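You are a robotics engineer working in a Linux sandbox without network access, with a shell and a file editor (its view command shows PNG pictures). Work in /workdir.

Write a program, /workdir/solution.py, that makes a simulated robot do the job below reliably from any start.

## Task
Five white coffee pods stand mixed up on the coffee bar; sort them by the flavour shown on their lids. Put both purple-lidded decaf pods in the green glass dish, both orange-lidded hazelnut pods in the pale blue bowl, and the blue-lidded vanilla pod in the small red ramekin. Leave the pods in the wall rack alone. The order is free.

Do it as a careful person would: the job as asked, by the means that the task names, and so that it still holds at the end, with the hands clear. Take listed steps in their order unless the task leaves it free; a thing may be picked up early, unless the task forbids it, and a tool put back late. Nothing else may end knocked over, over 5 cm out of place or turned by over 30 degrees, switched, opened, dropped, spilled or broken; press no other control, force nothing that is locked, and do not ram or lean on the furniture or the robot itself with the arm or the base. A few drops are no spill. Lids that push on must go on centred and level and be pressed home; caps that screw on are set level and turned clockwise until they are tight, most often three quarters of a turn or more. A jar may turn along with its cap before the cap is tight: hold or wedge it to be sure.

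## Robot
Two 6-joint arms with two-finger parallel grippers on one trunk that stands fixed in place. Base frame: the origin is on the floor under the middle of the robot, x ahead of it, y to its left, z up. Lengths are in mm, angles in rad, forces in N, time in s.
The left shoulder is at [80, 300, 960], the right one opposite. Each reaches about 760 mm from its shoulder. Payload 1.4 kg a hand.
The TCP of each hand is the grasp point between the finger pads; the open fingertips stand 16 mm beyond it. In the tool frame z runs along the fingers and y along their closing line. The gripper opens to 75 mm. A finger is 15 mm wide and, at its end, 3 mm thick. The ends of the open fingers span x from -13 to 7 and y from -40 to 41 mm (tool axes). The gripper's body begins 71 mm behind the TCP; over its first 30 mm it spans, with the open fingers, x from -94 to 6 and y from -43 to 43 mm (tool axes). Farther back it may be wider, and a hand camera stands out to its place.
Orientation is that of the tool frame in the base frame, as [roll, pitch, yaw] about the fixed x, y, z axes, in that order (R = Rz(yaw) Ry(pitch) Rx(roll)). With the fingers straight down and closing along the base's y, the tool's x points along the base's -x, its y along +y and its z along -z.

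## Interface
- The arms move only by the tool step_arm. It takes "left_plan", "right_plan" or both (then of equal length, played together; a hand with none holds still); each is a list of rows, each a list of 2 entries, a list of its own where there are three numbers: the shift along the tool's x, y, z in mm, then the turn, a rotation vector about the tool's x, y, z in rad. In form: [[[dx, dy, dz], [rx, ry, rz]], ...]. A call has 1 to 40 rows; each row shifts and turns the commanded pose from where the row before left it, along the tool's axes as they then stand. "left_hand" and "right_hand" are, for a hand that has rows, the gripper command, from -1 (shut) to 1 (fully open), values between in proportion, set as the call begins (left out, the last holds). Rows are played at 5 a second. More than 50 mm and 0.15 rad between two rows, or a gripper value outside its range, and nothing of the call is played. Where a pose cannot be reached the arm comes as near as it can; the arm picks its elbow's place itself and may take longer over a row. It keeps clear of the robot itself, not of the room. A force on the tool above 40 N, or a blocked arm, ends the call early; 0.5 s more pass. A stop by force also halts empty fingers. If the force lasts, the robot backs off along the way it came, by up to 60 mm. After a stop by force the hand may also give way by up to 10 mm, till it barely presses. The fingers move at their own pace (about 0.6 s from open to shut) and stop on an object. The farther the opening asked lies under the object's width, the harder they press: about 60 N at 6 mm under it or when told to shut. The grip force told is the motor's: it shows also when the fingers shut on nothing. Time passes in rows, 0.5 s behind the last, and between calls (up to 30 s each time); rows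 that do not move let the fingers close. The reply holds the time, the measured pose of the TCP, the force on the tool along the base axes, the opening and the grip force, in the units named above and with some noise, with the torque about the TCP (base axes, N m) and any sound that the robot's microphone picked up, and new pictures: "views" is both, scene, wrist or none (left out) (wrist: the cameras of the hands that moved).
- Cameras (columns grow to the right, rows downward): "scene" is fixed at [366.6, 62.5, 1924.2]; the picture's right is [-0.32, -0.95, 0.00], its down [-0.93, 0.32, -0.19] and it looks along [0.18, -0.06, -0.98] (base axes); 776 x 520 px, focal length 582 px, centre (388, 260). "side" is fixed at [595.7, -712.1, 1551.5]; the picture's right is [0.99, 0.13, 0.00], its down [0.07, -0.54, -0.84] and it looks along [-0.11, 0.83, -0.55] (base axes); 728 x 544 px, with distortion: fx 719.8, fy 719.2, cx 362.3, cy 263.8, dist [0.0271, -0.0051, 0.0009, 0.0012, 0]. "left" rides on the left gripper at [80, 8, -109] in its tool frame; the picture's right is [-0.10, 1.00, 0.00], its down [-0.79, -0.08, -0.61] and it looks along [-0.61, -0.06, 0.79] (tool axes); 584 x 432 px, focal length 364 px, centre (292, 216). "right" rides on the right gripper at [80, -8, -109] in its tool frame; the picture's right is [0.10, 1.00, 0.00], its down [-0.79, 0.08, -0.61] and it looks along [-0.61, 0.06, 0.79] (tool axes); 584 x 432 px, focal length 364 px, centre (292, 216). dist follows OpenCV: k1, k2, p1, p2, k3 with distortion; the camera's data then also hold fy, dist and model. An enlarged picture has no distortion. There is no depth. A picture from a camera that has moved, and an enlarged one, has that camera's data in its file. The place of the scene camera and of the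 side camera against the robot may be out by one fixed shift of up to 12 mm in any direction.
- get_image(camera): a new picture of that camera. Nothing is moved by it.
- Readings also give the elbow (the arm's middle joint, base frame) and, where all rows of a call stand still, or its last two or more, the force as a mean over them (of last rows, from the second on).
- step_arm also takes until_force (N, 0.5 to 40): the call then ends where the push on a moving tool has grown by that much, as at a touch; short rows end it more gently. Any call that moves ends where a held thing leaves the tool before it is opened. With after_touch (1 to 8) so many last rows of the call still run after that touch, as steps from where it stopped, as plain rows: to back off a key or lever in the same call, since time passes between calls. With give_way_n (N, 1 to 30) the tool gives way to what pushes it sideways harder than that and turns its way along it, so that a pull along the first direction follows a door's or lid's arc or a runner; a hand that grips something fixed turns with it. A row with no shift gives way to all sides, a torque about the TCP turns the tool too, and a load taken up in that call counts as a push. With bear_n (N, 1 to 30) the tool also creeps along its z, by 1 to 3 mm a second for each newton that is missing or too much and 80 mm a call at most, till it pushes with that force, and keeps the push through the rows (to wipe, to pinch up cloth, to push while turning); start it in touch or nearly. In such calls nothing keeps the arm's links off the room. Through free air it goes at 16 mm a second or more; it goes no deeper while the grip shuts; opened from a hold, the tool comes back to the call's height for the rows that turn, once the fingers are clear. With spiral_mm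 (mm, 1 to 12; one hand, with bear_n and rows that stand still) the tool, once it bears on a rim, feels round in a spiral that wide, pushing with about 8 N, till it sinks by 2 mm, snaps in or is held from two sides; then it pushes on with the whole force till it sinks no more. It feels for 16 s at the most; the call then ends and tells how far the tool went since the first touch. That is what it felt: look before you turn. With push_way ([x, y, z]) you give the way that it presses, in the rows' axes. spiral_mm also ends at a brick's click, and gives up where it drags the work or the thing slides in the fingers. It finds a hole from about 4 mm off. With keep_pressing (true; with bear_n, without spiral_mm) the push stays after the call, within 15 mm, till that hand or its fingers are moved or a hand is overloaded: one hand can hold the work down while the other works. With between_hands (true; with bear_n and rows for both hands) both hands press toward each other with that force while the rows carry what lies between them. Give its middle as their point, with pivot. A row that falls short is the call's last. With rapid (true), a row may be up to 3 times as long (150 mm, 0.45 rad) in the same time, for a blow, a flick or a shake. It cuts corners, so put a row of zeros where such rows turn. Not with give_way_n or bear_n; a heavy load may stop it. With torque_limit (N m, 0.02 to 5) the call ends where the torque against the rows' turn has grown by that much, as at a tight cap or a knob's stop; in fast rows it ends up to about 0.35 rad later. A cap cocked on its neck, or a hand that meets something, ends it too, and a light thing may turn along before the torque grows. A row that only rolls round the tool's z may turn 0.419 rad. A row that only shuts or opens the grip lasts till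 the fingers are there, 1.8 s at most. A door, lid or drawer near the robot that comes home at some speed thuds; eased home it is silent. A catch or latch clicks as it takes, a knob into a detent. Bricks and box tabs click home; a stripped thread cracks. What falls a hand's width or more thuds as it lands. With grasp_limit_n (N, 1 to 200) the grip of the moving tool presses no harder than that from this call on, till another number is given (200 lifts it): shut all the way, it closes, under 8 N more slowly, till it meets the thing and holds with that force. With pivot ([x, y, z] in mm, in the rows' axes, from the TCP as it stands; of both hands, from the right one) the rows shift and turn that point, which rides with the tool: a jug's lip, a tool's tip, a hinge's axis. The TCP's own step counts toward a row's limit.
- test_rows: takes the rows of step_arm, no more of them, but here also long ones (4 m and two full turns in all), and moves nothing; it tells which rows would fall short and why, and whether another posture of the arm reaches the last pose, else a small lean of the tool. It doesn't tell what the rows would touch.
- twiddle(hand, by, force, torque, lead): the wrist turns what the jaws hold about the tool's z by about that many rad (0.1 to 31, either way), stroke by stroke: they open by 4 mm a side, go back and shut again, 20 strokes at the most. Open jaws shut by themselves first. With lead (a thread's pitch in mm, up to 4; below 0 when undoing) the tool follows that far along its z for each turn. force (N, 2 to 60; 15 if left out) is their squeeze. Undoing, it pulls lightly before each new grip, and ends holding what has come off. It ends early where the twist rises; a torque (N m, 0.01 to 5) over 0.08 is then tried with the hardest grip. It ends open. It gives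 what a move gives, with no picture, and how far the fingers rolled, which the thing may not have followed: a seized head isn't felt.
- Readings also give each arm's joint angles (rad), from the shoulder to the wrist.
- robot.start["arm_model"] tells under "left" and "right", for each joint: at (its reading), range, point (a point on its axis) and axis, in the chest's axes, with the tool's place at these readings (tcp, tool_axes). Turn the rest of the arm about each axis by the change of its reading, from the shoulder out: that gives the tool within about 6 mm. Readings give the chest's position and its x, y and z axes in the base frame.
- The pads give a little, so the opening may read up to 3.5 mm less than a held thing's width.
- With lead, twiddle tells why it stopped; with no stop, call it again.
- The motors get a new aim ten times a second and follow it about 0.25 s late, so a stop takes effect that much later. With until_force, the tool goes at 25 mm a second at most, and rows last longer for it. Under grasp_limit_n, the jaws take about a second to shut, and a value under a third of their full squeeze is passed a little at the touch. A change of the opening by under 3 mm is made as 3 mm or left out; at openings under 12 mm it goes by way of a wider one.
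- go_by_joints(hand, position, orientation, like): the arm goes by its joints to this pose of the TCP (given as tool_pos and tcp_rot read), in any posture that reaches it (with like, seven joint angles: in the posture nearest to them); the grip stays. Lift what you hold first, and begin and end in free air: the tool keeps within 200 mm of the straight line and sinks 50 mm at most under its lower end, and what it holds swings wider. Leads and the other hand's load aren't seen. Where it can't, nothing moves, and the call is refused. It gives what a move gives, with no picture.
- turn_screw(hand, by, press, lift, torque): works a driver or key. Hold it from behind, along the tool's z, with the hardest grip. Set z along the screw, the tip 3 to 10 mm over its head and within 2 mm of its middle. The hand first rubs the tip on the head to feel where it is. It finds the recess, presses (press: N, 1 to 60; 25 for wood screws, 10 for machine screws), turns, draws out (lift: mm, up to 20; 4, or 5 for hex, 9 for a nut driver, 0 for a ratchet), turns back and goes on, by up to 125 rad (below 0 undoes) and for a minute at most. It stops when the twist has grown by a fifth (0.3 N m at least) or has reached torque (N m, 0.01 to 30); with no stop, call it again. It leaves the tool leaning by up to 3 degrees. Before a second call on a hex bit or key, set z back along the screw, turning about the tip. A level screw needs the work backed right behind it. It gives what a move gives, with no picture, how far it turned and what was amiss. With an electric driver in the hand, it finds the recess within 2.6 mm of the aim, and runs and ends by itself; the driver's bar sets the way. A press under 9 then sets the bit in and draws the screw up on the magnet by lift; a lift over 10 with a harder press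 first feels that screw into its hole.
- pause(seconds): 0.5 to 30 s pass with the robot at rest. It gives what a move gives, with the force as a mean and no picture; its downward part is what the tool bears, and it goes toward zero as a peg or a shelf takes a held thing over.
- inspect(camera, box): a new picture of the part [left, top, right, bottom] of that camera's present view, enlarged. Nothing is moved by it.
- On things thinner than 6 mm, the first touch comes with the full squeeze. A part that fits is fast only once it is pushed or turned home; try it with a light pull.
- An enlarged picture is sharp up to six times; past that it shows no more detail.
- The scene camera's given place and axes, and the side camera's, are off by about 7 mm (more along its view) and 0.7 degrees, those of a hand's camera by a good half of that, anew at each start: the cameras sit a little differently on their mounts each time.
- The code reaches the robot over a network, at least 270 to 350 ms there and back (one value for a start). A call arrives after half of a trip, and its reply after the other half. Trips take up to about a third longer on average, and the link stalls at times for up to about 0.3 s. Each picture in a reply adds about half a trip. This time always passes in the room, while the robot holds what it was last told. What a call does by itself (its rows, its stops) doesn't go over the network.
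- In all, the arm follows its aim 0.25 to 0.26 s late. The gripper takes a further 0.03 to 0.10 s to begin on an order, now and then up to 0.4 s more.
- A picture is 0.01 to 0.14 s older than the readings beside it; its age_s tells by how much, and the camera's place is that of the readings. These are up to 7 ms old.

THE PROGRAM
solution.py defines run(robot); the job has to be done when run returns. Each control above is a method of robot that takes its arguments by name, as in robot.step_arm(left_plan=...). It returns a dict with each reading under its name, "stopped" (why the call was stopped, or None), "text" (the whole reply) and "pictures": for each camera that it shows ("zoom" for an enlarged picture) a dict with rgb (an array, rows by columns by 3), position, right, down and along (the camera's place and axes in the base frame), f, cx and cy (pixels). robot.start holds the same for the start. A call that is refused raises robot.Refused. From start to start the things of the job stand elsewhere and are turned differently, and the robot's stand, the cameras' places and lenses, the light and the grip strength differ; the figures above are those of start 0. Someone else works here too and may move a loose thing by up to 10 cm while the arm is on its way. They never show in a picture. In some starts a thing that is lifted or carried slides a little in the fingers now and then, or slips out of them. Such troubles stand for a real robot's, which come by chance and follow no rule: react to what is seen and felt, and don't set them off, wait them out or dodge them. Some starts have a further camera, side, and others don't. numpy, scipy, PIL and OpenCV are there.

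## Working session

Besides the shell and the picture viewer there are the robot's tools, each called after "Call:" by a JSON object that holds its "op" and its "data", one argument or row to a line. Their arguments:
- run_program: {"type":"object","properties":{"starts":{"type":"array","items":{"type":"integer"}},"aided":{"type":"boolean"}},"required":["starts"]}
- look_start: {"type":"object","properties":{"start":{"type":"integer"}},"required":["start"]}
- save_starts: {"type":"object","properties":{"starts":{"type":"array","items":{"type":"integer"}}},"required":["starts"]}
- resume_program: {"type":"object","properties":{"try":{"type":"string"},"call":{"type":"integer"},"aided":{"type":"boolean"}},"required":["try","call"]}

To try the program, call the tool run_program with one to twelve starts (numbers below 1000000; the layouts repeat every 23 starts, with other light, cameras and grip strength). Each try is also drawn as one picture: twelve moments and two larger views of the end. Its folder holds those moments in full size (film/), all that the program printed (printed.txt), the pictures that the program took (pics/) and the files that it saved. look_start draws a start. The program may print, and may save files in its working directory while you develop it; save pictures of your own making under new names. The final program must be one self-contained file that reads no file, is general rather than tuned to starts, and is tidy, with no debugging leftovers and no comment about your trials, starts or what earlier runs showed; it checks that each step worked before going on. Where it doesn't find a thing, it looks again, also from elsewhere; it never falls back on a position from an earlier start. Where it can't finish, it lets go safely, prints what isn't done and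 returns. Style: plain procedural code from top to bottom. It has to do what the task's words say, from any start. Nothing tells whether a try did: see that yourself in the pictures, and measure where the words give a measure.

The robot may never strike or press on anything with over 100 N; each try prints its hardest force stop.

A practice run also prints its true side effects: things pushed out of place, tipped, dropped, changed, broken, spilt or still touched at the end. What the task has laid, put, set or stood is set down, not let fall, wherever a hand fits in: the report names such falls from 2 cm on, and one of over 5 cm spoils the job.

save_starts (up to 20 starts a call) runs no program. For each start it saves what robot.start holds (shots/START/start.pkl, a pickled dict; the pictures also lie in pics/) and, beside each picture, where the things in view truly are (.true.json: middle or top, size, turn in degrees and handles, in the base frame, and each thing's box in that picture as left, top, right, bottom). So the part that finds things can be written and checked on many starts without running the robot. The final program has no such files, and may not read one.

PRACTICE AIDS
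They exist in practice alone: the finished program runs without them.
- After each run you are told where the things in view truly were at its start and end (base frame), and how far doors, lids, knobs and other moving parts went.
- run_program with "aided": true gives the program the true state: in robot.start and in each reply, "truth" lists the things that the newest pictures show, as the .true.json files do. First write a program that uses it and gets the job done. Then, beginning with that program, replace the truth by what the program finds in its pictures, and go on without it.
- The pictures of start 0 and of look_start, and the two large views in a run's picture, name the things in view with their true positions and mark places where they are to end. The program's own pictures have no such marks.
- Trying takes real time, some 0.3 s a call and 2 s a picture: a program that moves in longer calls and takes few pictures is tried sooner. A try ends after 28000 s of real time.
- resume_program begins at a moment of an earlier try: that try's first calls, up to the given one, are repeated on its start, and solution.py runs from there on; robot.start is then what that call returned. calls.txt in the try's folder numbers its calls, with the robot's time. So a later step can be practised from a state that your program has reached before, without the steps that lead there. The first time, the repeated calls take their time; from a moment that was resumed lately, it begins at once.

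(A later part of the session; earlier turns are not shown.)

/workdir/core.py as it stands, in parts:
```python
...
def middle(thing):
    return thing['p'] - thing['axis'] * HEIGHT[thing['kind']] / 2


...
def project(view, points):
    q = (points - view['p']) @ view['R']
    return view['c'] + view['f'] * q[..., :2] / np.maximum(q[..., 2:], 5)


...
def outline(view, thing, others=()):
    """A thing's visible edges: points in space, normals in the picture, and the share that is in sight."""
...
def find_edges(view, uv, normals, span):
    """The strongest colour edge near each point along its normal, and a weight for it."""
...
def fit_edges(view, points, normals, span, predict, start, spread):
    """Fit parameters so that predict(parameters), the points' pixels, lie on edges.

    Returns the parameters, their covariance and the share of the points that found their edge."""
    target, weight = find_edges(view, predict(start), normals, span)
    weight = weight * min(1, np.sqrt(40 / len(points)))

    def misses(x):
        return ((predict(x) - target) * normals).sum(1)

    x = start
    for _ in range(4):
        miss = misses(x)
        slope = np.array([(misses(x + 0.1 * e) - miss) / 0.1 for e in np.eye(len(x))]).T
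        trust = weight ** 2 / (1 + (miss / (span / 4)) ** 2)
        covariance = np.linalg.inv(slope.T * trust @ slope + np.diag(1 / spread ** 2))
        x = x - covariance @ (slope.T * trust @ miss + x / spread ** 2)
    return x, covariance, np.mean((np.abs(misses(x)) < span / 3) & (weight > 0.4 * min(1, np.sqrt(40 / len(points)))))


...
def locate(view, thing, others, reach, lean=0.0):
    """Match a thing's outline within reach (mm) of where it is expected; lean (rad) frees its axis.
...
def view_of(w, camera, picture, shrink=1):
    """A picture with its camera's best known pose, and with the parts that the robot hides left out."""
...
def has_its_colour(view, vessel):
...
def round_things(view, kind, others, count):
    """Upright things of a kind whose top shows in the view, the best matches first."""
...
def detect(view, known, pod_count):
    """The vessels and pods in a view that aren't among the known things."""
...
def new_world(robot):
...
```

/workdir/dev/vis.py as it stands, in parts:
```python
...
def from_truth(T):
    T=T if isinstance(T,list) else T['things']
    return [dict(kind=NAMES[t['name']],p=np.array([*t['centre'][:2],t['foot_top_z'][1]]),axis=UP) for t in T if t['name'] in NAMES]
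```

```bash
cd /workdir && sed -n 660,1000p core.py; cat dev/t_survey.py; cat solution.py
```

```text
        if thing['kind'] == 'pod':
            keep &= np.linalg.norm((places - middle(thing))[:, :2], axis=1) > 30
    places = places[keep]
    axes = [np.cos(rise) * level(heading) + np.sin(rise) * UP for rise, n in ((10 * DEG, 24), (50 * DEG, 12))
            for heading in np.arange(n) * 2 * np.pi / n] + [-UP]
    score, best = np.zeros(len(places)), np.zeros(len(places), int)
    tiles = np.floor(places[:, :2] / 80)
    unmasked = dict(view, free=np.ones_like(view['free']))
    for tile in np.unique(tiles, axis=0):
        here = np.flatnonzero((tiles == tile).all(1))
        centre = places[here].mean(0)
        for k, axis in enumerate(axes):
            points, normals, share = outline(unmasked, {'kind': 'pod', 'p': centre + 22 * axis, 'axis': axis})
            if share > 0.5:
                s = edge_score(view, project(view, points - centre + places[here, None]), normals)
                best[here] = np.where(s > score[here], k, best[here])
                score[here] = np.maximum(s, score[here])
    found = []
    for i in best_places(places, score, 8, 0.35):
        pod = {'kind': 'pod', 'p': places[i] + 22 * axes[best[i]], 'axis': axes[best[i]]}
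        pod = locate(view, resting(pod, things), things, 6, 0.15)
        if pod['match'] > 0.65 and pod['share'] > 0.5:
            found.append(dict(pod, flavour=flavour_of(view, pod), match=pod['match'] + score[i]))
    return distinct(sorted(found, key=lambda pod: -pod['match']), things)[:count]


def distinct(pods, things):
    """The pods that overlap neither a pod among the things nor one earlier in the list."""
    taken = [thing for thing in things if thing['kind'] == 'pod']
    known = len(taken)
    for pod in pods:
        if all(np.linalg.norm((middle(pod) - middle(other))[:2]) > 32 for other in taken):
            taken.append(pod)
    return taken[known:]


def detect(view, known, pod_count):
    """The vessels and pods in a view that aren't among the known things."""
    found = []
    for kind in INSIDE:
        if all(thing['kind'] != kind for thing in known):
            found += [v for v in round_things(view, kind, [], 5) if has_its_colour(view, v)][:1]
    pods = [dict(pod, flavour=flavour_of(view, pod)) for pod in round_things(view, 'pod', known + found, 14)]
    missing = pod_count - sum(thing['kind'] == 'pod' for thing in known)
    pods = distinct([pod for pod in pods if pod['flavour']], known)[:missing]
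    if len(pods) < missing:
        pods += toppled_pods(view, known + found + pods, missing - len(pods))
    return found + pods


def adopt(w, camera, view, found, fresh):
    """Match what was found to the things of the job and update their places; these join the list fresh."""
    def distance(pair):
        thing, sighting = pair
        return np.linalg.norm(thing['p'] - sighting['p']) + 2000 * (thing.get('flavour') != sighting.get('flavour'))

    waiting = [t for t in w['job'] if all(t is not f for f in fresh) and (w['held'] is None or t is not w['held']['pod'])]
    pairs = [(t, s) for t in waiting for s in found if t['kind'] == s['kind'] and s.get('flavour') in (None, t.get('flavour'))]
    sightings = []
    for thing, sighting in sorted(pairs, key=distance):
        if any(thing is f for f in fresh) or 'taken' in sighting:
            continue
        steady = is_landmark(w, thing) and np.linalg.norm((thing['p'] - sighting['p'])[:2]) < 5
        sighting.update(taken=True, slot=thing['slot'])
        if not steady or sighting['axis'][2] < 0.99:
            thing.update(p=sighting['p'].copy(), axis=sighting['axis'])
            thing['p'][2] = resting(thing, found + fresh)['p'][2] if thing['kind'] == 'pod' else BAR_TOP + HEIGHT[thing['kind']]
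            on_bar = thing['kind'] != 'pod' or (thing['axis'][2] > 0.99 and vessel_of(found + fresh, thing) is None)
            loosen(w, thing, [30, 30, 0.5 if on_bar else 4])
        fresh.append(thing)
        sightings.append(sighting)
    w['things'] = [t for t in w['job'] if any(t is o for o in w['things'] + fresh)]
    learn(w, camera, view, sightings)


def survey(w):
    """Find everything anew; what the scene camera doesn't show is sought with the hand cameras."""
    pod_count = len(FLAVOURS) - (w['held'] is not None)
    fresh = []
    lookouts = [('scene', None)] * 2 + [(hand, heading) for heading in (-20, 15) for hand in HANDS]
    for camera, heading in lookouts:
        if len(fresh) == len(INSIDE) + pod_count:
            break
        if camera == 'scene':
            view = view_of(w, camera, w['robot'].get_image(camera='scene')['pictures']['scene'])
        elif w['held'] is None and fresh:
            w['things'] = list(fresh)
            look_over_bar(w, camera, heading * DEG)
            view = view_of(w, camera, w['reply']['pictures'][camera], 2)
        else:
            continue
        adopt(w, camera, view, detect(view, fresh, pod_count), fresh)
        if camera != 'scene':
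            park(w, camera)
    w['things'] = fresh


def look(w, hand, target=None, reach=12):
    """Refine the estimate from the last pictures. Tells whether the target is there and nothing has gone."""
    in_place = True
    for camera, picture in w['reply']['pictures'].items():
        view = view_of(w, camera, picture)
        sightings = []
        for thing in w['things']:
            wanted = thing is target and camera == hand
            if wanted or is_landmark(w, thing):
                s = locate(view, thing, w['things'], reach if wanted else 8, 0 if is_landmark(w, thing) else 0.1)
                if s['match'] > 0.55 and s['share'] > (0.15 if wanted else 0.4):
                    sightings.append(s)
                elif wanted or (s['share'] > 0.85 and s['match'] < 0.3):
                    in_place = False
        learn(w, camera, view, sightings)
    return in_place


def look_over_bar(w, hand, heading):
    """Look at the bar from above its front edge, and calibrate the arm on what is known there."""
    front = min([thing['p'][0] - RADIUS[thing['kind']] for thing in w['things']] + [480])
    goal = np.r_[front - 45, HANDS[hand] * (300 + 380 * np.tan(heading)), 1080, HANDS[hand] * heading, 28 * DEG]
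    move(w, hand, [goal], views='wrist')
    view = view_of(w, hand, w['reply']['pictures'][hand])
    landmarks = [thing for thing in w['things'] if is_landmark(w, thing)]
    if not w['calibrated'][hand]:
        view = align(view, landmarks, 66)
    sightings = [locate(view, thing, w['things'], 6) for thing in landmarks]
    sightings = [s for s in sightings if s['match'] > 0.55 and s['share'] > 0.4]
    if len(sightings) >= 3 or w['calibrated'][hand]:
        learn(w, hand, view, sightings)
        w['calibrated'][hand] = True


# ---------------------------------------------------------------- moving

def send(w, hand, rows, width=None, **options):
    if width is not None:
        options[hand + '_hand'] = float(np.clip(2 * width / OPEN - 1, -1, 1))
    w['reply'] = w['robot'].step_arm(**{hand + '_plan': rows}, **options)
    p, R = read_pose(w['reply'], hand)
    aim, axes = w['aim'][hand]
    off_course = np.linalg.norm(p - aim) > 10 or Rotation.from_matrix(R.T @ axes).magnitude() > 2.5 * DEG
    if w['reply']['stopped'] or off_course:
        w['aim'][hand] = p, R
    return not w['reply']['stopped']


def still(n):
    return [[[0, 0, 0], [0, 0, 0]]] * n


def move(w, hand, goals, step=35, views='none', **options):
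    """Take the true tool through the goals, at step mm a row. Tells whether it got there unhindered."""
    before = as_goal(*true_pose(hand, w['aim'][hand], w['x'][ERRORS[hand]]))
    forget_local_error(w, hand, np.linalg.norm(goals[-1][:3] - before[:3]))
    p, R = w['aim'][hand]
    rows = []
    for goal in goals:
        n = int(max(np.linalg.norm((goal - before)[:3]) / step, np.abs(goal - before)[3:].max() / 0.08)) + 1
        for i in range(1, n + 1):
            point = within_reach(w, hand, before + (goal - before) * i / n, 0.28)
            if point is None:
                return False
            next_p, next_R = forward(hand, joints_for(w, hand, point))
            shift, rotvec = next_p - p, Rotation.from_matrix(R.T @ next_R).as_rotvec()
            parts = int(max(np.linalg.norm(shift) / 48, np.linalg.norm(rotvec) / 0.14)) + 1
            for _ in range(parts):
                rows.append([(R.T @ shift / parts).tolist(), (rotvec / parts).tolist()])
                p, R = p + shift / parts, R @ turn(rotvec / parts)
        rows += still(1)
        before = goal
    for first in range(0, len(rows), 40):
        p, R = w['aim'][hand]
        for shift, rotvec in rows[first:first + 40]:
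            p, R = p + R @ shift, R @ turn(rotvec)
        w['aim'][hand] = p, R
        if not send(w, hand, rows[first:first + 40], views=views if first + 40 >= len(rows) else 'none', **options):
            return False
    return True


def forget_local_error(w, hand, distance):
    """Backlash and flex change as the arm moves: what was learnt of them fades with the distance."""
    local = ERRORS[hand][9:]
    kept = 0.9 * np.exp(-distance / 150)
    w['x'][local] *= kept
    w['P'][local, :] *= kept
    w['P'][:, local] *= kept
    w['P'][local, local] += (1 - kept ** 2) * LOCAL_SPREAD ** 2


def settle(w, hand, goal, **options):
    """Creep to a goal, aiming past it by what the soft joints lag."""
    trim = np.zeros(3)
    for _ in range(4):
        if not move(w, hand, [shifted(goal, trim)], step=6, **options):
            return False
        miss = goal[:3] - tool_pose(w, hand)[0]
        if np.linalg.norm(miss) < 1.5:
            break
        trim = np.clip(trim + 0.9 * miss, -7, 7)
    return True


def park(w, hand):
    """Rise clear of everything, then draw back out of the scene camera's sight."""
    here = as_goal(*tool_pose(w, hand))
    balls = hand_balls(hand, OPEN)
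    if w['held'] is not None and w['held']['hand'] == hand:
        balls = np.vstack([balls, pod_balls(w['held'])])
    goal = np.r_[250, HANDS[hand] * 420, 1085, HANDS[hand] * 30 * DEG, 35 * DEG]
    for _ in range(3):
        if move(w, hand, [raised(w, hand, here, balls, SAFE_HEIGHT), goal]):
            return
        here = shifted(as_goal(*tool_pose(w, hand)), 15 * UP)


# ---------------------------------------------------------------- planning

HEADING_OFFSETS = np.array([0, 12, -12, 24, -24, 36, -36, 48, -48]) * DEG


def grasp_goal(pod, heading, tilt):
    """An upright pod is pinched by its flange, any other round its middle."""
    goal = np.r_[0, 0, 0, heading, tilt]
    if pod['axis'][2] > 0.8:
        return shifted(goal, pod['p'] - tool_axes(goal) @ [-3, 0, 3])
    return shifted(goal, middle(pod) - tool_axes(goal) @ [0, 0, 6])


def backed_off(goal, distance):
    return shifted(goal, -distance * tool_axes(goal)[:, 2])


def in_hand(pod, p, R):
    return {'kind': 'pod', 'p': (pod['p'] - p) @ R, 'axis': pod['axis'] @ R}


def plan_pick(w, hand, pod, tilt):
    """The cost and goal of the clearest grasp at that tilt."""
    best = (np.inf, None)
    balls = hand_balls(hand, OPEN)
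    for offset in HEADING_OFFSETS:
        goal = grasp_goal(pod, bearing(hand, pod['p']) + offset, tilt)
        cost = (offset / (20 * DEG)) ** 2 + ((tilt - 42 * DEG) / (15 * DEG)) ** 2
        if abs(pod['axis'][2]) < 0.8:
            cost += 100 * (pod['axis'] @ tool_axes(goal)[:, 1]) ** 2 * (pod['axis'] @ level(goal[3])) ** 2
            cost += 8 * (pod['axis'] @ tool_axes(goal)[:, 1]) ** 2
        if cost >= best[0]:
            continue
        reachable = within_reach(w, hand, shifted(goal, 10 * UP))
        if reachable is None or reachable[4] > tilt:
            continue
        path = [backed_off(goal, distance) for distance in (0, 12, 25, 45, 65, 85)]
        cost += crowding(clearance(path + [shifted(goal, 20 * UP)], balls, w['things']))
        best = min(best, (cost, goal), key=lambda option: option[0])
    return best


def release_goal(w, hand, held, vessel, offset, heading, tilt, gap):
    """Where the tool is when the held pod hangs gap over the vessel's floor, at that offset from its middle."""
    goal = np.r_[0, 0, 0, heading, tilt]
    for _ in range(3):
        R = tool_axes(goal)
        goal[:3] = (vessel['p'] + offset - R @ middle(held)) * [1, 1, 0]
        points = goal[:3] + pod_points(held) @ R.T
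        goal[2] = np.max(floor_under(vessel, points) - points[:, 2]) + gap
        reachable = within_reach(w, hand, goal)
        if reachable is None or reachable[4] == goal[4]:
            break
        goal = reachable
    return reachable


def spots_in(w, hand, pod, vessel):
    """Offsets from the vessel's middle, with their costs. The first of two pods goes to the far side."""
    ahead = bearing(hand, vessel['p'])
    if FLAVOURS.count(pod['flavour']) == 1:
        return [(0.0, np.zeros(3)), (2.0, -4 * level(ahead))]
    if not any(t['kind'] == 'pod' and t is not pod and holds(vessel, t) for t in w['things']):
        return [(abs(a) / 10 + (26 - r) / 2, r * level(ahead + a * DEG)) for r in (26, 18, 10) for a in (0, 25, -25)]
    return [((r / 16) ** 2, r * level(ahead + a * DEG)) for r in (22, 28, 34, 42) for a in range(0, 360, 20)]


def plan_place(w, hand, pod, held, vessel, tilt, limit=np.inf):
    """The cost and the choices (offset, heading, tilt, gap) of the best release that costs less than limit."""
    others = [thing for thing in w['things'] if thing is not pod]
    bystanders = [thing for thing in others if thing is not vessel]
    balls, load = hand_balls(hand, 2 * RADIUS['pod'] + 8), pod_balls(held, -5)
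    spots = [(cost, offset) for cost, offset in spots_in(w, hand, pod, vessel)
             if all(np.linalg.norm((vessel['p'] + offset - middle(t))[:2]) > 44 for t in bystanders)]
    options = [(cost + (offset / (20 * DEG)) ** 2 + gap ** 2 / 10, spot, offset, gap)
               for cost, spot in spots for offset in HEADING_OFFSETS for gap in (1, 5, 10, 15, 25, 38)]
    best = (limit, None)
    for cost, spot, offset, gap in sorted(options, key=lambda option: option[0]):
        if cost >= best[0]:
            break
        heading = bearing(hand, vessel['p'] + spot) + offset
        goal = release_goal(w, hand, held, vessel, spot, heading, tilt, gap)
        if goal is None:
            continue
        cost += ((goal[4] - tilt) / (9 * DEG)) ** 2
        if cost >= best[0]:
            continue
        path = [shifted(goal, rise * UP) for rise in (0, 12, 24, 36)]
        cost += crowding(clearance(path, balls, others)) + crowding(clearance(path, load, bystanders))
        if cost < best[0]:
            best = (cost, (spot, heading, tilt, gap))
    return best


def plan(w, pods):
    """The hand, pod and grasp for the pod that can be put home with the most room."""
    picks = []
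    for pod, hand, tilt in itertools.product(pods, HANDS, np.arange(30, 67, 6) * DEG):
        if w['calibrated'][hand]:
            cost, goal = plan_pick(w, hand, pod, tilt)
            reach = sum(np.linalg.norm(t['p'] - arm_base(hand)) for t in (pod, home_of(w, pod)))
            if goal is not None:
                picks.append((cost + reach / 100 + 10 * pod['tries'], hand, pod, goal))
    best = (np.inf, None)
    for cost, hand, pod, goal in sorted(picks, key=lambda pick: pick[0]):
        if cost >= best[0]:
            break
        held = in_hand(pod, goal[:3], tool_axes(goal))
        more, choice = plan_place(w, hand, pod, held, home_of(w, pod), goal[4], best[0] - cost)
        if choice is not None:
            best = (cost + more, (hand, pod, goal))
    return best[1]


def home_of(w, pod):
    return next((thing for thing in w['things'] if thing['kind'] == HOME[pod['flavour']]), None)


def is_sorted(w, pod):
    vessel = home_of(w, pod)
    return vessel is not None and any(pod is thing for thing in w['things']) and holds(vessel, pod)


# ---------------------------------------------------------------- picking and placing

def has_pod(w, hand):
import sys,pickle,json,time; sys.path.insert(0,'.'); sys.path.insert(0,'dev')
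import core as C, numpy as np
from vis import from_truth
class Rb: pass
rng=range(*map(int,sys.argv[1:3]))
for s in rng:
    d=pickle.load(open(f'shots/{s}/start.pkl','rb')); T=from_truth(json.load(open(f'shots/{s}/pics/000_scene.true.json')))
    rb=Rb(); rb.start=d; t0=time.time(); w=C.new_world(rb); t1=time.time()
    p,R=C.read_pose(d,'left'); pf,Rf=C.forward('left',C.inverse('left',p,R)); assert abs(pf-p).max()<1e-6 and abs(Rf-R).max()<1e-9
    v=C.view_of(w,'scene',d['pictures']['scene']); v['free'][:]=1
    F=C.detect(v,[],5); fl=iter(['purple','purple','orange','orange','blue']); out=[]
    for t in T:
        n=next(fl) if t['kind']=='pod' else None
        c=[f for f in F if f['kind']==t['kind'] and np.linalg.norm(f['p']-t['p'])<35]
        out.append('%s:%s'%((n or t['kind'])[:3],'MISS' if not c else '%.2f'%c[0]['match']+('' if c[0].get('flavour')==n and c[0]['axis'][2]>.99 else '!!')))
    print(s,len(F),*out,[(w['mount'][h][0]-[80,8*C.HANDS[h],-109]).round().tolist() for h in C.HANDS] if s<4 else '','%.1f %.1f'%(t1-t0,time.time()-t1))
import numpy as np, pickle
from scipy.spatial.transform import Rotation as Rot
def pose(r,h):
    return np.array(r[h+'_tool_pos']), Rot.from_euler('xyz',r[h+'_tcp_rot']).as_matrix()
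def ori(az,th):
    u=np.array([np.cos(az),np.sin(az),0]); up=np.array([0,0,1.])
    z=np.sin(th)*u-np.cos(th)*up; x=-np.cos(th)*u-np.sin(th)*up
    return np.c_[x,np.cross(z,x),z]
def rows(p0,R0,p1,R1,step=25,ang=0.1):
    rv=Rot.from_matrix(R0.T@R1).as_rotvec()
    n=int(max(1,np.ceil(np.linalg.norm(p1-p0)/step),np.ceil(np.linalg.norm(rv)/ang)))
    out=[];R=R0
    for i in range(n):
        out.append([(R.T@(p1-p0)/n).tolist(),(rv/n).tolist()])
        R=R@Rot.from_rotvec(rv/n).as_matrix()
    return out
def fk(m,q):
    R=np.eye(3);t=np.zeros(3)
    for a,p,q0,qq in zip(m['axis'],m['point'],m['at'],q):
        a=np.array(a);p=np.array(p)
        if not a.any(): continue
        Q=Rot.from_rotvec(a/np.linalg.norm(a)*(qq-q0)).as_matrix()
        t=t+R@(p-Q@p);R=R@Q
    return t+R@np.array(m['tcp'])+[0,0,960],R@np.array(m['tool_axes']).T
def reach(h,p,R):
    W=p-167.5*R[:,2]-44*R[:,0]
    b=np.array([60,300 if h=='left' else -300,960.])
    u=(W-b)*[1,1,0];u/=np.linalg.norm(u)
    d=np.array([R[:,2]@u,R[2,2]]);d/=np.linalg.norm(d)
    j=np.array([(W-b)@u-20,W[2]-960])-73.6*d
    L=np.linalg.norm(j)
    if L>516: return L,0
    fore=np.arctan2(j[0],j[1])+np.arccos((252.3**2+L*L-264**2)/(2*252.3*L))
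    return L,np.arctan2(d[0],d[1])%(2*np.pi)-fore-0.24
def run(robot):
    log=[robot.start]
    r=robot.start
    H=('left','right')
    cmd={h:pose(r,h) for h in H}
    T=r['truth']; T=T if isinstance(T,list) else T['things']; print(type(r['truth'])); edge=min(t['centre'][0] for t in T if t['name']=='sachet basket')-200
    def go(tg,**k):
        pl={}
        for h,(p,R) in tg.items():
            pl[h+'_plan']=rows(*cmd[h],p,R)
        n=max(len(v) for v in pl.values())
        for v in pl.values(): v+=[[[0,0,0],[0,0,0]]]*(n-len(v))
        r=robot.step_arm(**pl,**k)
        for h,(p,R) in tg.items():
            cmd[h]=(p,R)
            pm,Rm=pose(r,h)
            print(h,p.round(),'err',(pm-p).round(1),np.degrees(Rot.from_matrix(Rm@R.T).as_rotvec()).round(2),r['stopped'],r[h+'_force'],np.round(reach(h,p,R),2),r[h+'_joint angles'][4],'short' in r['text'])
        r=dict(r);r['cmd']=dict(cmd)
        log.append(r)
        return r
    def P(h,x,y,z,th,daz=0):
        s=1 if h=='left' else -1
        az=np.arctan2(s*y-s*300,x-60)
        return np.array([x,s*y,z],float),ori(az+s*np.radians(daz),np.radians(th))
    go({h:(cmd[h][0]+[-10,0,100],cmd[h][1]) for h in H})
    go({h:P(h,380,300,1080,25) for h in H})
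    go({h:P(h,300,400,1150,45,0) for h in H},views='both')
    log.append(robot.inspect(camera='scene',box=[194,130,582,390]))
    e=edge-490
    for h in H:
        for a in [(400,250,1100,22,-10),(450+e,150,1100,25,0),(400,150,1090,26,-20),(480+e,100,1070,35,0),(460+e,60,1040,45,0),(400,100,1020,55,0),(420,150,1000,65,0),(440+e,50,1010,60,15),(500+e,100,1060,40,20),(520+e,200,1070,40,-20),(560+e,50,1060,45,0),(600+e,100,1070,50,0),(430,200,1090,25,-25),(430,200,1090,25,10),(450+e,150,1100,25,0)]:
            go({h:P(h,*a)},views='wrist')
        go({h:P(h,300,400,1150,45,0)})
    pickle.dump(log,open('log.pkl','wb'))
```

```bash
cd /workdir && sed -n 1000,1170p core.py
```

```text
def has_pod(w, hand):
    return 28 < w['reply'][hand + '_gripper_width'] < 66


def feel_for_pod(w, hand):
    """Find how the pod sits in the fingers, from the last hand picture."""
    held, w['held'] = w['held'], None
    view = view_of(w, hand, w['reply']['pictures'][hand])
    w['held'] = held
    view['p'], view['R'] = w['mount'][hand]
    guesses = [dict(held, axis=turn([0, swing * DEG, 0]) @ held['axis']) for swing in (0, -20, 20)]
    found = max((locate(view, guess, [], 9, 0.2) for guess in guesses), key=lambda s: s['match'])
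    if found['match'] > 0.55:
        held.update(p=found['p'], axis=found['axis'])
    return found['match'] > 0.55


def pick(w, hand, pod, goal):
    """Close in on the pod along the fingers, looking on the way, and grip it."""
    def grasp():
        return grasp_goal(pod, *goal[3:])

    start = backed_off(grasp(), 85)
    if not move(w, hand, [raised(w, hand, start, hand_balls(hand, OPEN), SAFE_HEIGHT), start], views='both', width=OPEN):
        return False
    if not look(w, hand, pod, 18):
        return False
    if not move(w, hand, [backed_off(grasp(), 38)], step=12, views='wrist') or not look(w, hand, pod):
        return False
    if not move(w, hand, [backed_off(grasp(), 38), backed_off(grasp(), 4)], step=8, views='wrist'):
        return False
    if not look(w, hand, pod) or not settle(w, hand, grasp()):
        return False
    send(w, hand, still(6), width=0, grasp_limit_n=GRIP_FORCE)
    if not has_pod(w, hand):
        return False
    held = in_hand(pod, *tool_pose(w, hand))
    held['p'][1] -= middle(held)[1]
    w['held'] = dict(held, hand=hand, pod=pod, tilt=goal[4])
    w['things'] = [thing for thing in w['things'] if thing is not pod]
    return True


def carry(w, hand, goal, vessel):
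    """Take the held pod over the goal, just high enough to clear everything on the way."""
    here = as_goal(*tool_pose(w, hand))
    load = pod_balls(w['held'])
    balls = np.vstack([hand_balls(hand, OPEN), load])
    rim = vessel['p'][2]
    for height in np.arange(max(rim, BAR_TOP + HEIGHT['bowl']) + 10, SAFE_HEIGHT + 70, 8):
        ends = [raised(w, hand, end, load, height) for end in (here, goal)]
        if clearance(np.linspace(*ends, 30), balls, w['things']) > 8:
            break
    return move(w, hand, ends + [raised(w, hand, goal, load, rim + 9)], step=18, views='both')


def place(w, hand, pod):
    """Carry the held pod to its vessel, lower it in, looking on the way, and let go."""
    held = w['held']
    lift = raised(w, hand, as_goal(*tool_pose(w, hand)), pod_balls(held), pod['p'][2] + 10)
    move(w, hand, [lift], step=10, views='wrist')
    if not has_pod(w, hand):
        return False
    feel_for_pod(w, hand)
    for _ in range(4):
        vessel = home_of(w, pod)
        choice = vessel and plan_place(w, hand, pod, held, vessel, held['tilt'])[1]
        if choice:
            arrived = carry(w, hand, release_goal(w, hand, held, vessel, *choice), vessel)
            if not has_pod(w, hand):
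                return False
            if arrived and lower(w, hand, vessel, choice):
                return True
        if not has_pod(w, hand):
            return False
        park(w, hand)
        if not has_pod(w, hand):
            return False
        survey(w)
    return False


def lower(w, hand, vessel, choice):
    held = w['held']

    def release():
        return release_goal(w, hand, held, vessel, *choice)

    feel_for_pod(w, hand)
    if not look(w, hand, vessel, 18) or release() is None:
        return False
    if not settle(w, hand, raised(w, hand, release(), pod_balls(held), vessel['p'][2] + 6)):
        return False
    if not move(w, hand, [shifted(release(), 12 * UP)], step=8, views='wrist') or not has_pod(w, hand):
        return False
    feel_for_pod(w, hand)
    look(w, hand, vessel, 6)
    if release() is None:
        return False
    settle(w, hand, release())
    if not has_pod(w, hand):
        return False
    send(w, hand, still(4), width=w['reply'][hand + '_gripper_width'] + 11)
    w['held'] = None
    return True


def let_go(w, hand):
    """Open the hand and park it."""
    w['held'] = None
    park(w, hand)
    send(w, hand, still(3), width=OPEN)


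# ---------------------------------------------------------------- the job

def new_world(robot):
    reply = robot.start
    scene = make_view(reply['pictures']['scene'])
    w = {'robot': robot, 'reply': reply, 'held': None, 'things': [],
         'x': np.zeros(STATE_SIZE), 'P': np.eye(STATE_SIZE),
         'aim': {hand: read_pose(reply, hand) for hand in HANDS},
         'calibrated': {hand: False for hand in HANDS},
         'mount': {'scene': (scene['p'], scene['R']), **{hand: camera_mount(reply, hand) for hand in HANDS}}}
    w['job'] = [{'kind': kind} for kind in INSIDE] + [{'kind': 'pod', 'flavour': f, 'tries': 0} for f in FLAVOURS]
    for i, thing in enumerate(w['job']):
        thing.update(p=np.zeros(3), axis=UP, slot=36 + 3 * i + np.arange(3))
    for hand in HANDS:
        # The joints may be degrees off while the fingertips, as they now stand, are only millimetres off.
        p, R = w['aim'][hand]
        links = np.eye(15)
        links[6:9, :6] = np.array([p - forward(hand, inverse(hand, p, R) + 1e-3 * e)[0] for e in np.eye(6)]).T / 1e-3
        spread = np.r_[np.array([0.8, 1, 1, 3.5, 2.5, 2.5]) * DEG, 6, 6, 6, LOCAL_SPREAD]
        w['P'][np.ix_(ERRORS[hand], ERRORS[hand])] = links * spread ** 2 @ links.T
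    w['P'][ERRORS['scene'], ERRORS['scene']] = np.square([9, 9, 10] + [0.6 * DEG] * 3)
    return w


def run(robot):
    w = new_world(robot)
    for hand in HANDS:
        move(w, hand, [shifted(as_goal(*tool_pose(w, hand)), [-25, 0, 95])])
        park(w, hand)
    survey(w)
    for hand in HANDS:
        for heading in (-20, -30, -8):
            if not w['calibrated'][hand]:
                look_over_bar(w, hand, heading * DEG)
        park(w, hand)

    pods = [thing for thing in w['job'] if thing['kind'] == 'pod']
    for _ in range(20):
        survey(w)
        waiting = [pod for pod in w['things'] if pod['kind'] == 'pod' and home_of(w, pod) and not is_sorted(w, pod)]
        step = plan(w, [pod for pod in waiting if pod['tries'] < 6])
        if step is None:
            break
        hand, pod, goal = step
        pod['tries'] += 1
        if pick(w, hand, pod, goal):
            place(w, hand, pod)
        let_go(w, hand)

    left_over = [pod for pod in pods if not is_sorted(w, pod)]
    for pod in left_over:
        print(f"Not done: a pod with a {pod['flavour']} lid is not in the {HOME[pod['flavour']]}.")
    if not left_over:
        print('All five pods are sorted.')
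```

View /workdir/start0/pics/000_scene.png

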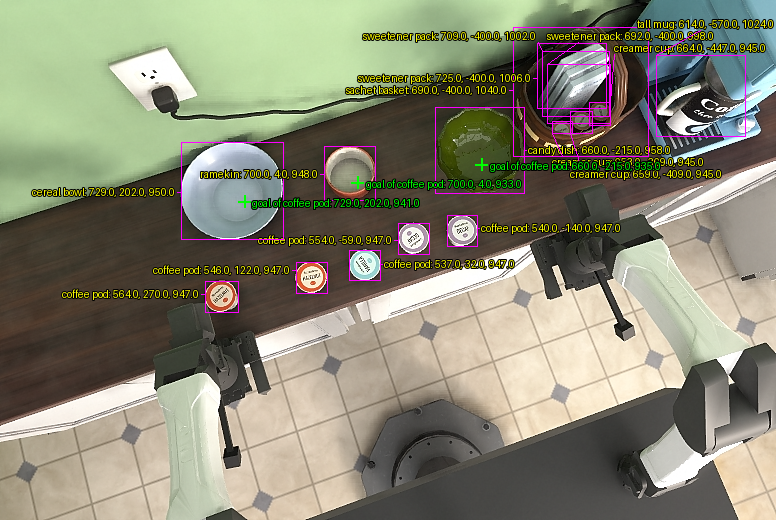

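View /workdir/start0/pics/000_side.png

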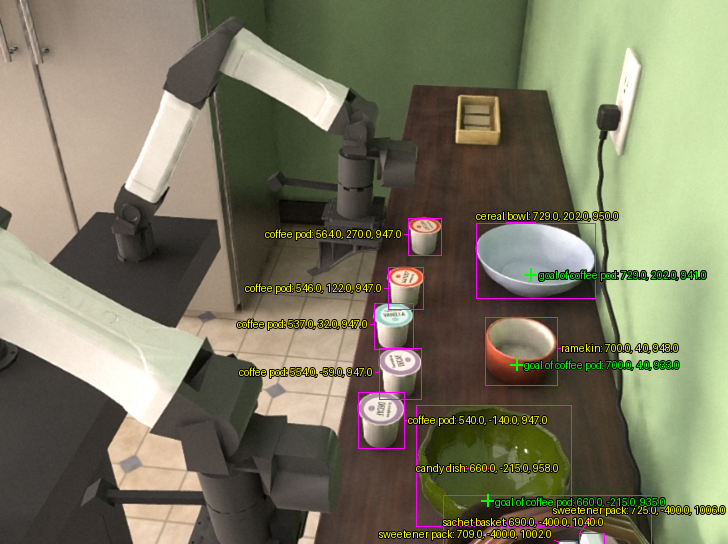

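```bash
cd /workdir && cat > dev/t_draw.py <<'EOF'
import sys,pickle,json,time; sys.path.insert(0,'.'); sys.path.insert(0,'dev')
import core as C, numpy as np, cv2
from vis import from_truth
class Rb: pass
tiles=[]
for s in map(int,sys.argv[1:]):
    d=pickle.load(open(f'shots/{s}/start.pkl','rb')); T=from_truth(json.load(open(f'shots/{s}/pics/000_scene.true.json')))
    rb=Rb(); rb.start=d; w=C.new_world(rb)
    v=C.view_of(w,'scene',d['pictures']['scene']); v['free'][:]=1
    F=C.detect(v,[],5)
    R=C.round_things(v,'ramekin',[],5)
    print(s,[(r['p'].round(),round(r['match'],2),C.has_its_colour(v,r)) for r in R],[t['p'].round() for t in T if t['kind']=='ramekin'])
    if not any(f['kind']=='ramekin' for f in F):
        t=[t for t in T if t['kind']=='ramekin'][0]
        off=np.mean([f['p']-min(T,key=lambda t:np.linalg.norm(t['p']-f['p']))['p'] for f in F],0)
        r=C.locate(v,dict(kind='ramekin',p=t['p']+off,axis=C.UP),[],4); print('  ',r['match'],r['share']); F.append(r)
    row=[]
    for f in [f for f in F if f['kind']=='ramekin']+[f for f in F if f['kind']=='pod'][:4]:
        c=C.project(v,C.middle(f)); x0,y0=(c-36).astype(int)
        im=cv2.resize(v['rgb'][y0:y0+72,x0:x0+72].astype(np.uint8),None,fx=4,fy=4,interpolation=cv2.INTER_CUBIC)
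        pts,n,_=C.outline(v,f,[])
        for u in C.project(v,pts): cv2.circle(im,tuple(np.rint((u-[x0,y0]+0.5)*4).astype(int)),1,(0,255,0),-1)
        cv2.putText(im,'%d %.2f'%(s,f['match']),(3,14),0,.5,(255,255,0),1)
        row.append(im)
    tiles.append(np.hstack(row))
cv2.imwrite('dev/out.png',np.vstack(tiles)[...,::-1])
EOF
python3 dev/t_draw.py 2 3 5 30
```

```text
2 [] [array([665.,  -4., 970.])]
   0.5178571428571429 1.0
3 [(array([ 717., -243.,  971.]), np.float64(0.63), np.True_)] [array([ 726., -232.,  970.])]
5 [(array([706.,  94., 972.]), np.float64(0.71), np.True_)] [array([694., 111., 970.])]
30 [(array([715.,  45., 972.]), np.float64(0.76), np.True_)] [array([709.,  56., 970.])]
```

View /workdir/dev/out.png

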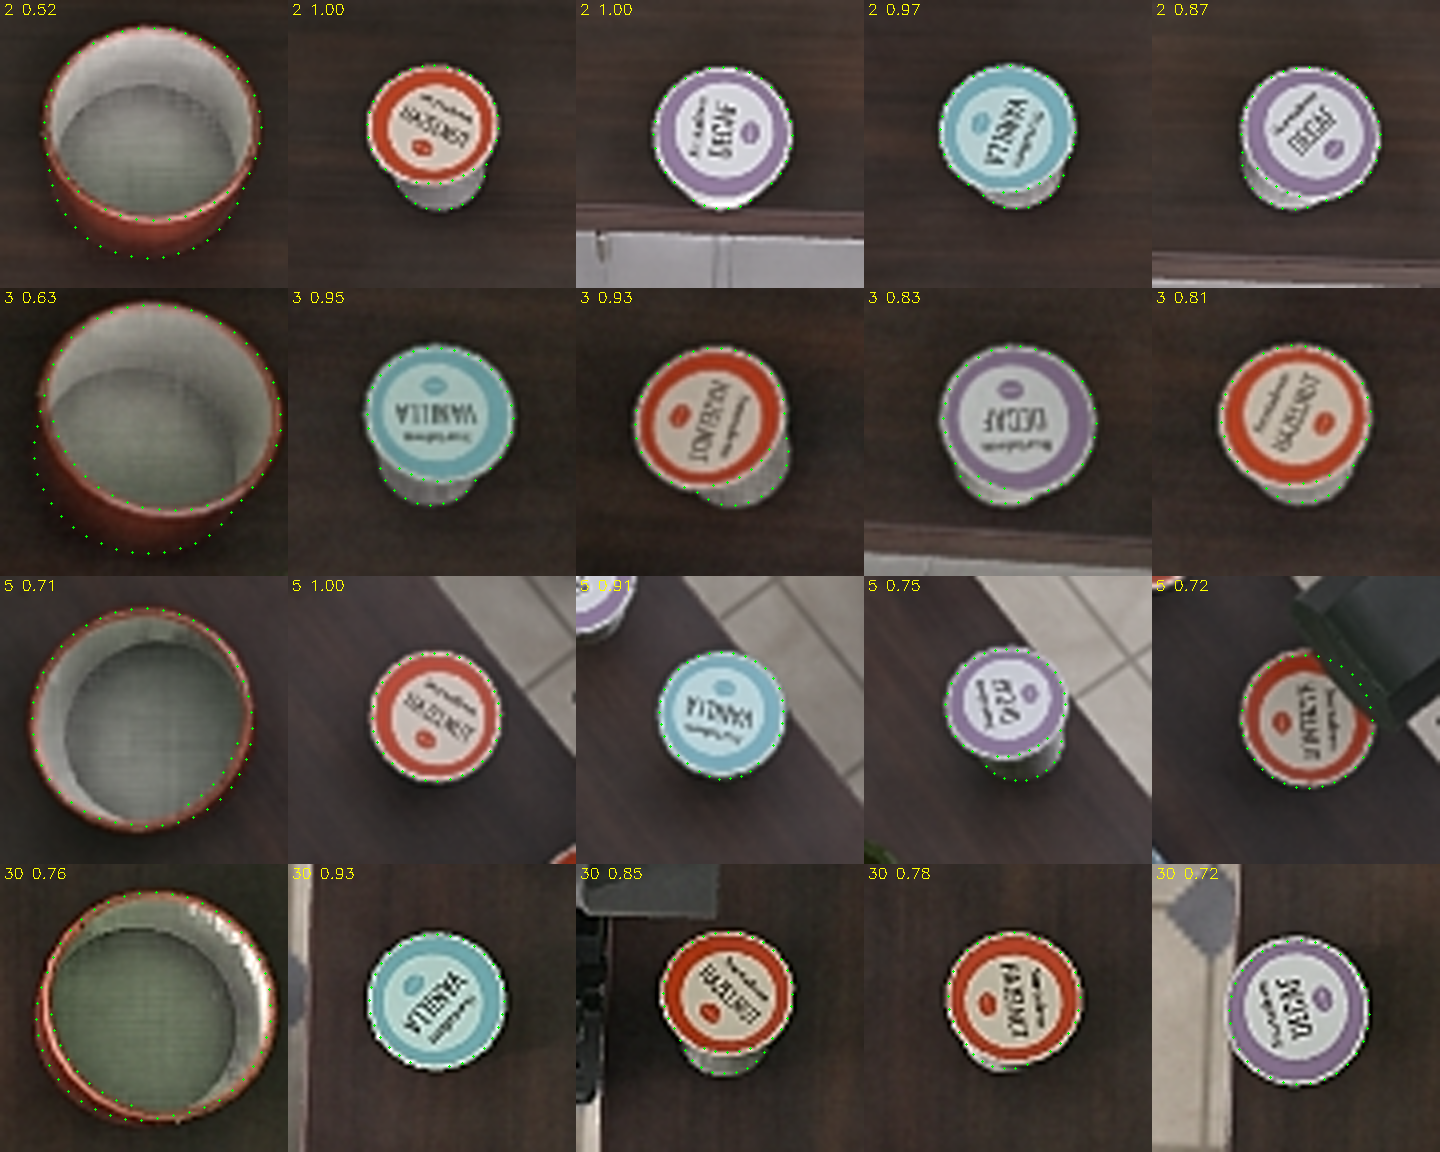

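```bash
cd /workdir && python3 - <<'EOF'
s=open('core.py').read()
old="""    target, weight = find_edges(view, predict(start), normals, span)
    weight = weight * min(1, np.sqrt(40 / len(points)))
"""
new="""    target, strength = find_edges(view, predict(start), normals, span)
    weight = strength * min(1, np.sqrt(40 / len(points)))
"""
assert old in s; s=s.replace(old,new)
old="""    return x, covariance, np.mean((np.abs(misses(x)) < span / 3) & (weight > 0.4 * min(1, np.sqrt(40 / len(points)))))
"""
new="""    return x, covariance, np.mean((np.abs(misses(x)) < max(1.4, span / 3)) & (strength > 0.35))
"""
assert old in s; s=s.replace(old,new)
open('core.py','w').write(s)
EOF
(python3 dev/t_survey.py 0 20 > /tmp/a.txt & python3 dev/t_survey.py 20 40 > /tmp/b.txt; wait); cat /tmp/a.txt /tmp/b.txt
```

```text
0 8 pur:1.00 dis:0.86 pur:1.00 ora:1.00 bow:1.00 ora:1.00 blu:1.00 ram:0.94 [[2.0, 0.0, -2.0], [-7.0, 5.0, 3.0]] 0.4 1.0
1 8 pur:1.00 dis:0.80 pur:0.97 ora:1.00 bow:1.00 ora:1.00 blu:1.00 ram:1.00 [[1.0, -1.0, -1.0], [3.0, 2.0, -2.0]] 0.2 0.9
2 8 pur:1.00 dis:0.67 pur:1.00 ora:1.00 bow:1.00 ora:0.87 blu:1.00 ram:0.80 [[1.0, -1.0, -4.0], [-5.0, 4.0, 2.0]] 0.2 0.9
3 8 pur:1.00 dis:0.58 pur:1.00 ora:1.00 bow:1.00 ora:1.00 blu:1.00 ram:0.74 [[-3.0, -3.0, 3.0], [3.0, -0.0, 1.0]] 0.2 0.8
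4 8 pur:0.95 dis:0.82 pur:1.00 ora:1.00 bow:1.00 ora:1.00 blu:1.00 ram:0.92  0.2 0.8
5 8 pur:0.80 dis:0.83 pur:0.93 ora:1.00 bow:1.00 ora:0.81 blu:1.00 ram:0.86  0.2 0.8
6 8 pur:1.00 dis:0.93 pur:0.91 ora:1.00 bow:1.00 ora:0.72 blu:1.00 ram:0.88  0.2 0.7
7 8 pur:1.00 dis:0.87 pur:1.00 ora:1.00 bow:1.00 ora:1.00 blu:1.00 ram:0.75  0.2 0.9
8 8 pur:1.00 dis:0.82 pur:1.00 ora:1.00 bow:1.00 ora:1.00 blu:1.00 ram:0.88  0.2 0.9
9 8 pur:1.00 dis:0.96 pur:1.00 ora:1.00 bow:1.00 ora:0.70 blu:1.00 ram:1.00  0.2 0.8
10 8 pur:1.00 dis:0.87 pur:1.00 ora:1.00 bow:1.00 ora:1.00 blu:1.00 ram:0.87  0.2 0.9
11 8 pur:0.94 dis:0.83 pur:1.00 ora:1.00 bow:1.00 ora:0.93 blu:1.00 ram:0.90  0.2 0.9
12 8 pur:1.00 dis:0.84 pur:0.83 ora:0.91 bow:1.00 ora:0.97 blu:1.00 ram:0.97  0.2 0.8
13 8 pur:1.00 dis:0.81 pur:1.00 ora:1.00 bow:1.00 ora:1.00 blu:0.97 ram:0.84  0.2 0.8
14 8 pur:1.00 dis:1.00 pur:1.00 ora:0.95 bow:1.00 ora:1.00 blu:0.97 ram:0.85  0.2 0.9
15 8 pur:1.00 dis:0.90 pur:1.00 ora:1.00 bow:1.00 ora:1.00 blu:1.00 ram:0.98  0.2 0.8
16 8 pur:1.00 dis:0.89 pur:1.00 ora:1.00 bow:1.00 ora:1.00 blu:1.00 ram:0.96  0.2 0.9
17 8 pur:1.00 dis:0.84 pur:0.89 ora:1.00 bow:1.00 ora:1.00 blu:1.00 ram:0.98  0.2 0.7
18 8 pur:1.00 dis:0.80 pur:1.00 ora:1.00 bow:1.00 ora:1.00 blu:1.00 ram:0.88  0.2 0.8
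19 8 pur:0.97 dis:0.92 pur:0.92 ora:1.00 bow:1.00 ora:1.00 blu:1.00 ram:0.73  0.2 0.8
20 8 pur:0.95 dis:0.75 pur:0.95 ora:1.00 bow:1.00 ora:1.00 blu:0.91 ram:0.75  0.4 0.9
21 8 pur:1.00 dis:0.81 pur:1.00 ora:1.00 bow:1.00 ora:1.00 blu:1.00 ram:0.75  0.2 0.9
22 8 pur:0.95 dis:0.85 pur:1.00 ora:1.00 bow:1.00 ora:0.97 blu:0.95 ram:0.80  0.2 0.9
23 8 pur:1.00 dis:0.78 pur:0.88 ora:1.00 bow:1.00 ora:1.00 blu:1.00 ram:0.95  0.2 0.8
24 8 pur:0.97 dis:0.86 pur:1.00 ora:1.00 bow:1.00 ora:1.00 blu:1.00 ram:0.80  0.2 0.9
25 8 pur:1.00 dis:0.95 pur:1.00 ora:1.00 bow:1.00 ora:1.00 blu:1.00 ram:1.00  0.2 0.7
26 8 pur:1.00 dis:0.78 pur:1.00 ora:1.00 bow:1.00 ora:0.95 blu:1.00 ram:1.00  0.2 0.9
27 8 pur:1.00 dis:0.95 pur:1.00 ora:1.00 bow:1.00 ora:1.00 blu:0.97 ram:0.77  0.2 0.8
28 8 pur:1.00 dis:0.92 pur:1.00 ora:0.92 bow:1.00 ora:0.95 blu:1.00 ram:0.81  0.2 0.8
29 8 pur:1.00 dis:0.95 pur:1.00 ora:1.00 bow:1.00 ora:0.82 blu:1.00 ram:1.00  0.2 0.7
30 8 pur:1.00 dis:0.77 pur:1.00 ora:1.00 bow:1.00 ora:1.00 blu:1.00 ram:0.83  0.2 0.7
31 8 pur:1.00 dis:0.95 pur:1.00 ora:0.97 bow:1.00 ora:1.00 blu:0.97 ram:0.90  0.2 0.8
32 8 pur:0.84 dis:0.87 pur:0.83 ora:1.00 bow:1.00 ora:0.72 blu:0.80 ram:0.77  0.2 0.8
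33 8 pur:1.00 dis:0.71 pur:1.00 ora:1.00 bow:1.00 ora:1.00 blu:1.00 ram:0.85  0.2 0.9
34 8 pur:1.00 dis:0.82 pur:1.00 ora:1.00 bow:1.00 ora:1.00 blu:1.00 ram:0.90  0.2 0.9
35 8 pur:1.00 dis:0.84 pur:0.95 ora:0.87 bow:0.97 ora:1.00 blu:1.00 ram:0.91  0.2 0.9
36 8 pur:1.00 dis:0.98 pur:1.00 ora:1.00 bow:1.00 ora:1.00 blu:1.00 ram:0.83  0.2 0.8
37 8 pur:1.00 dis:0.86 pur:1.00 ora:1.00 bow:1.00 ora:1.00 blu:1.00 ram:0.96  0.2 0.9
38 8 pur:1.00 dis:0.98 pur:1.00 ora:1.00 bow:1.00 ora:0.92 blu:1.00 ram:1.00  0.2 0.9
39 8 pur:1.00 dis:0.73 pur:1.00 ora:1.00 bow:1.00 ora:1.00 blu:1.00 ram:0.93  0.2 0.9
```

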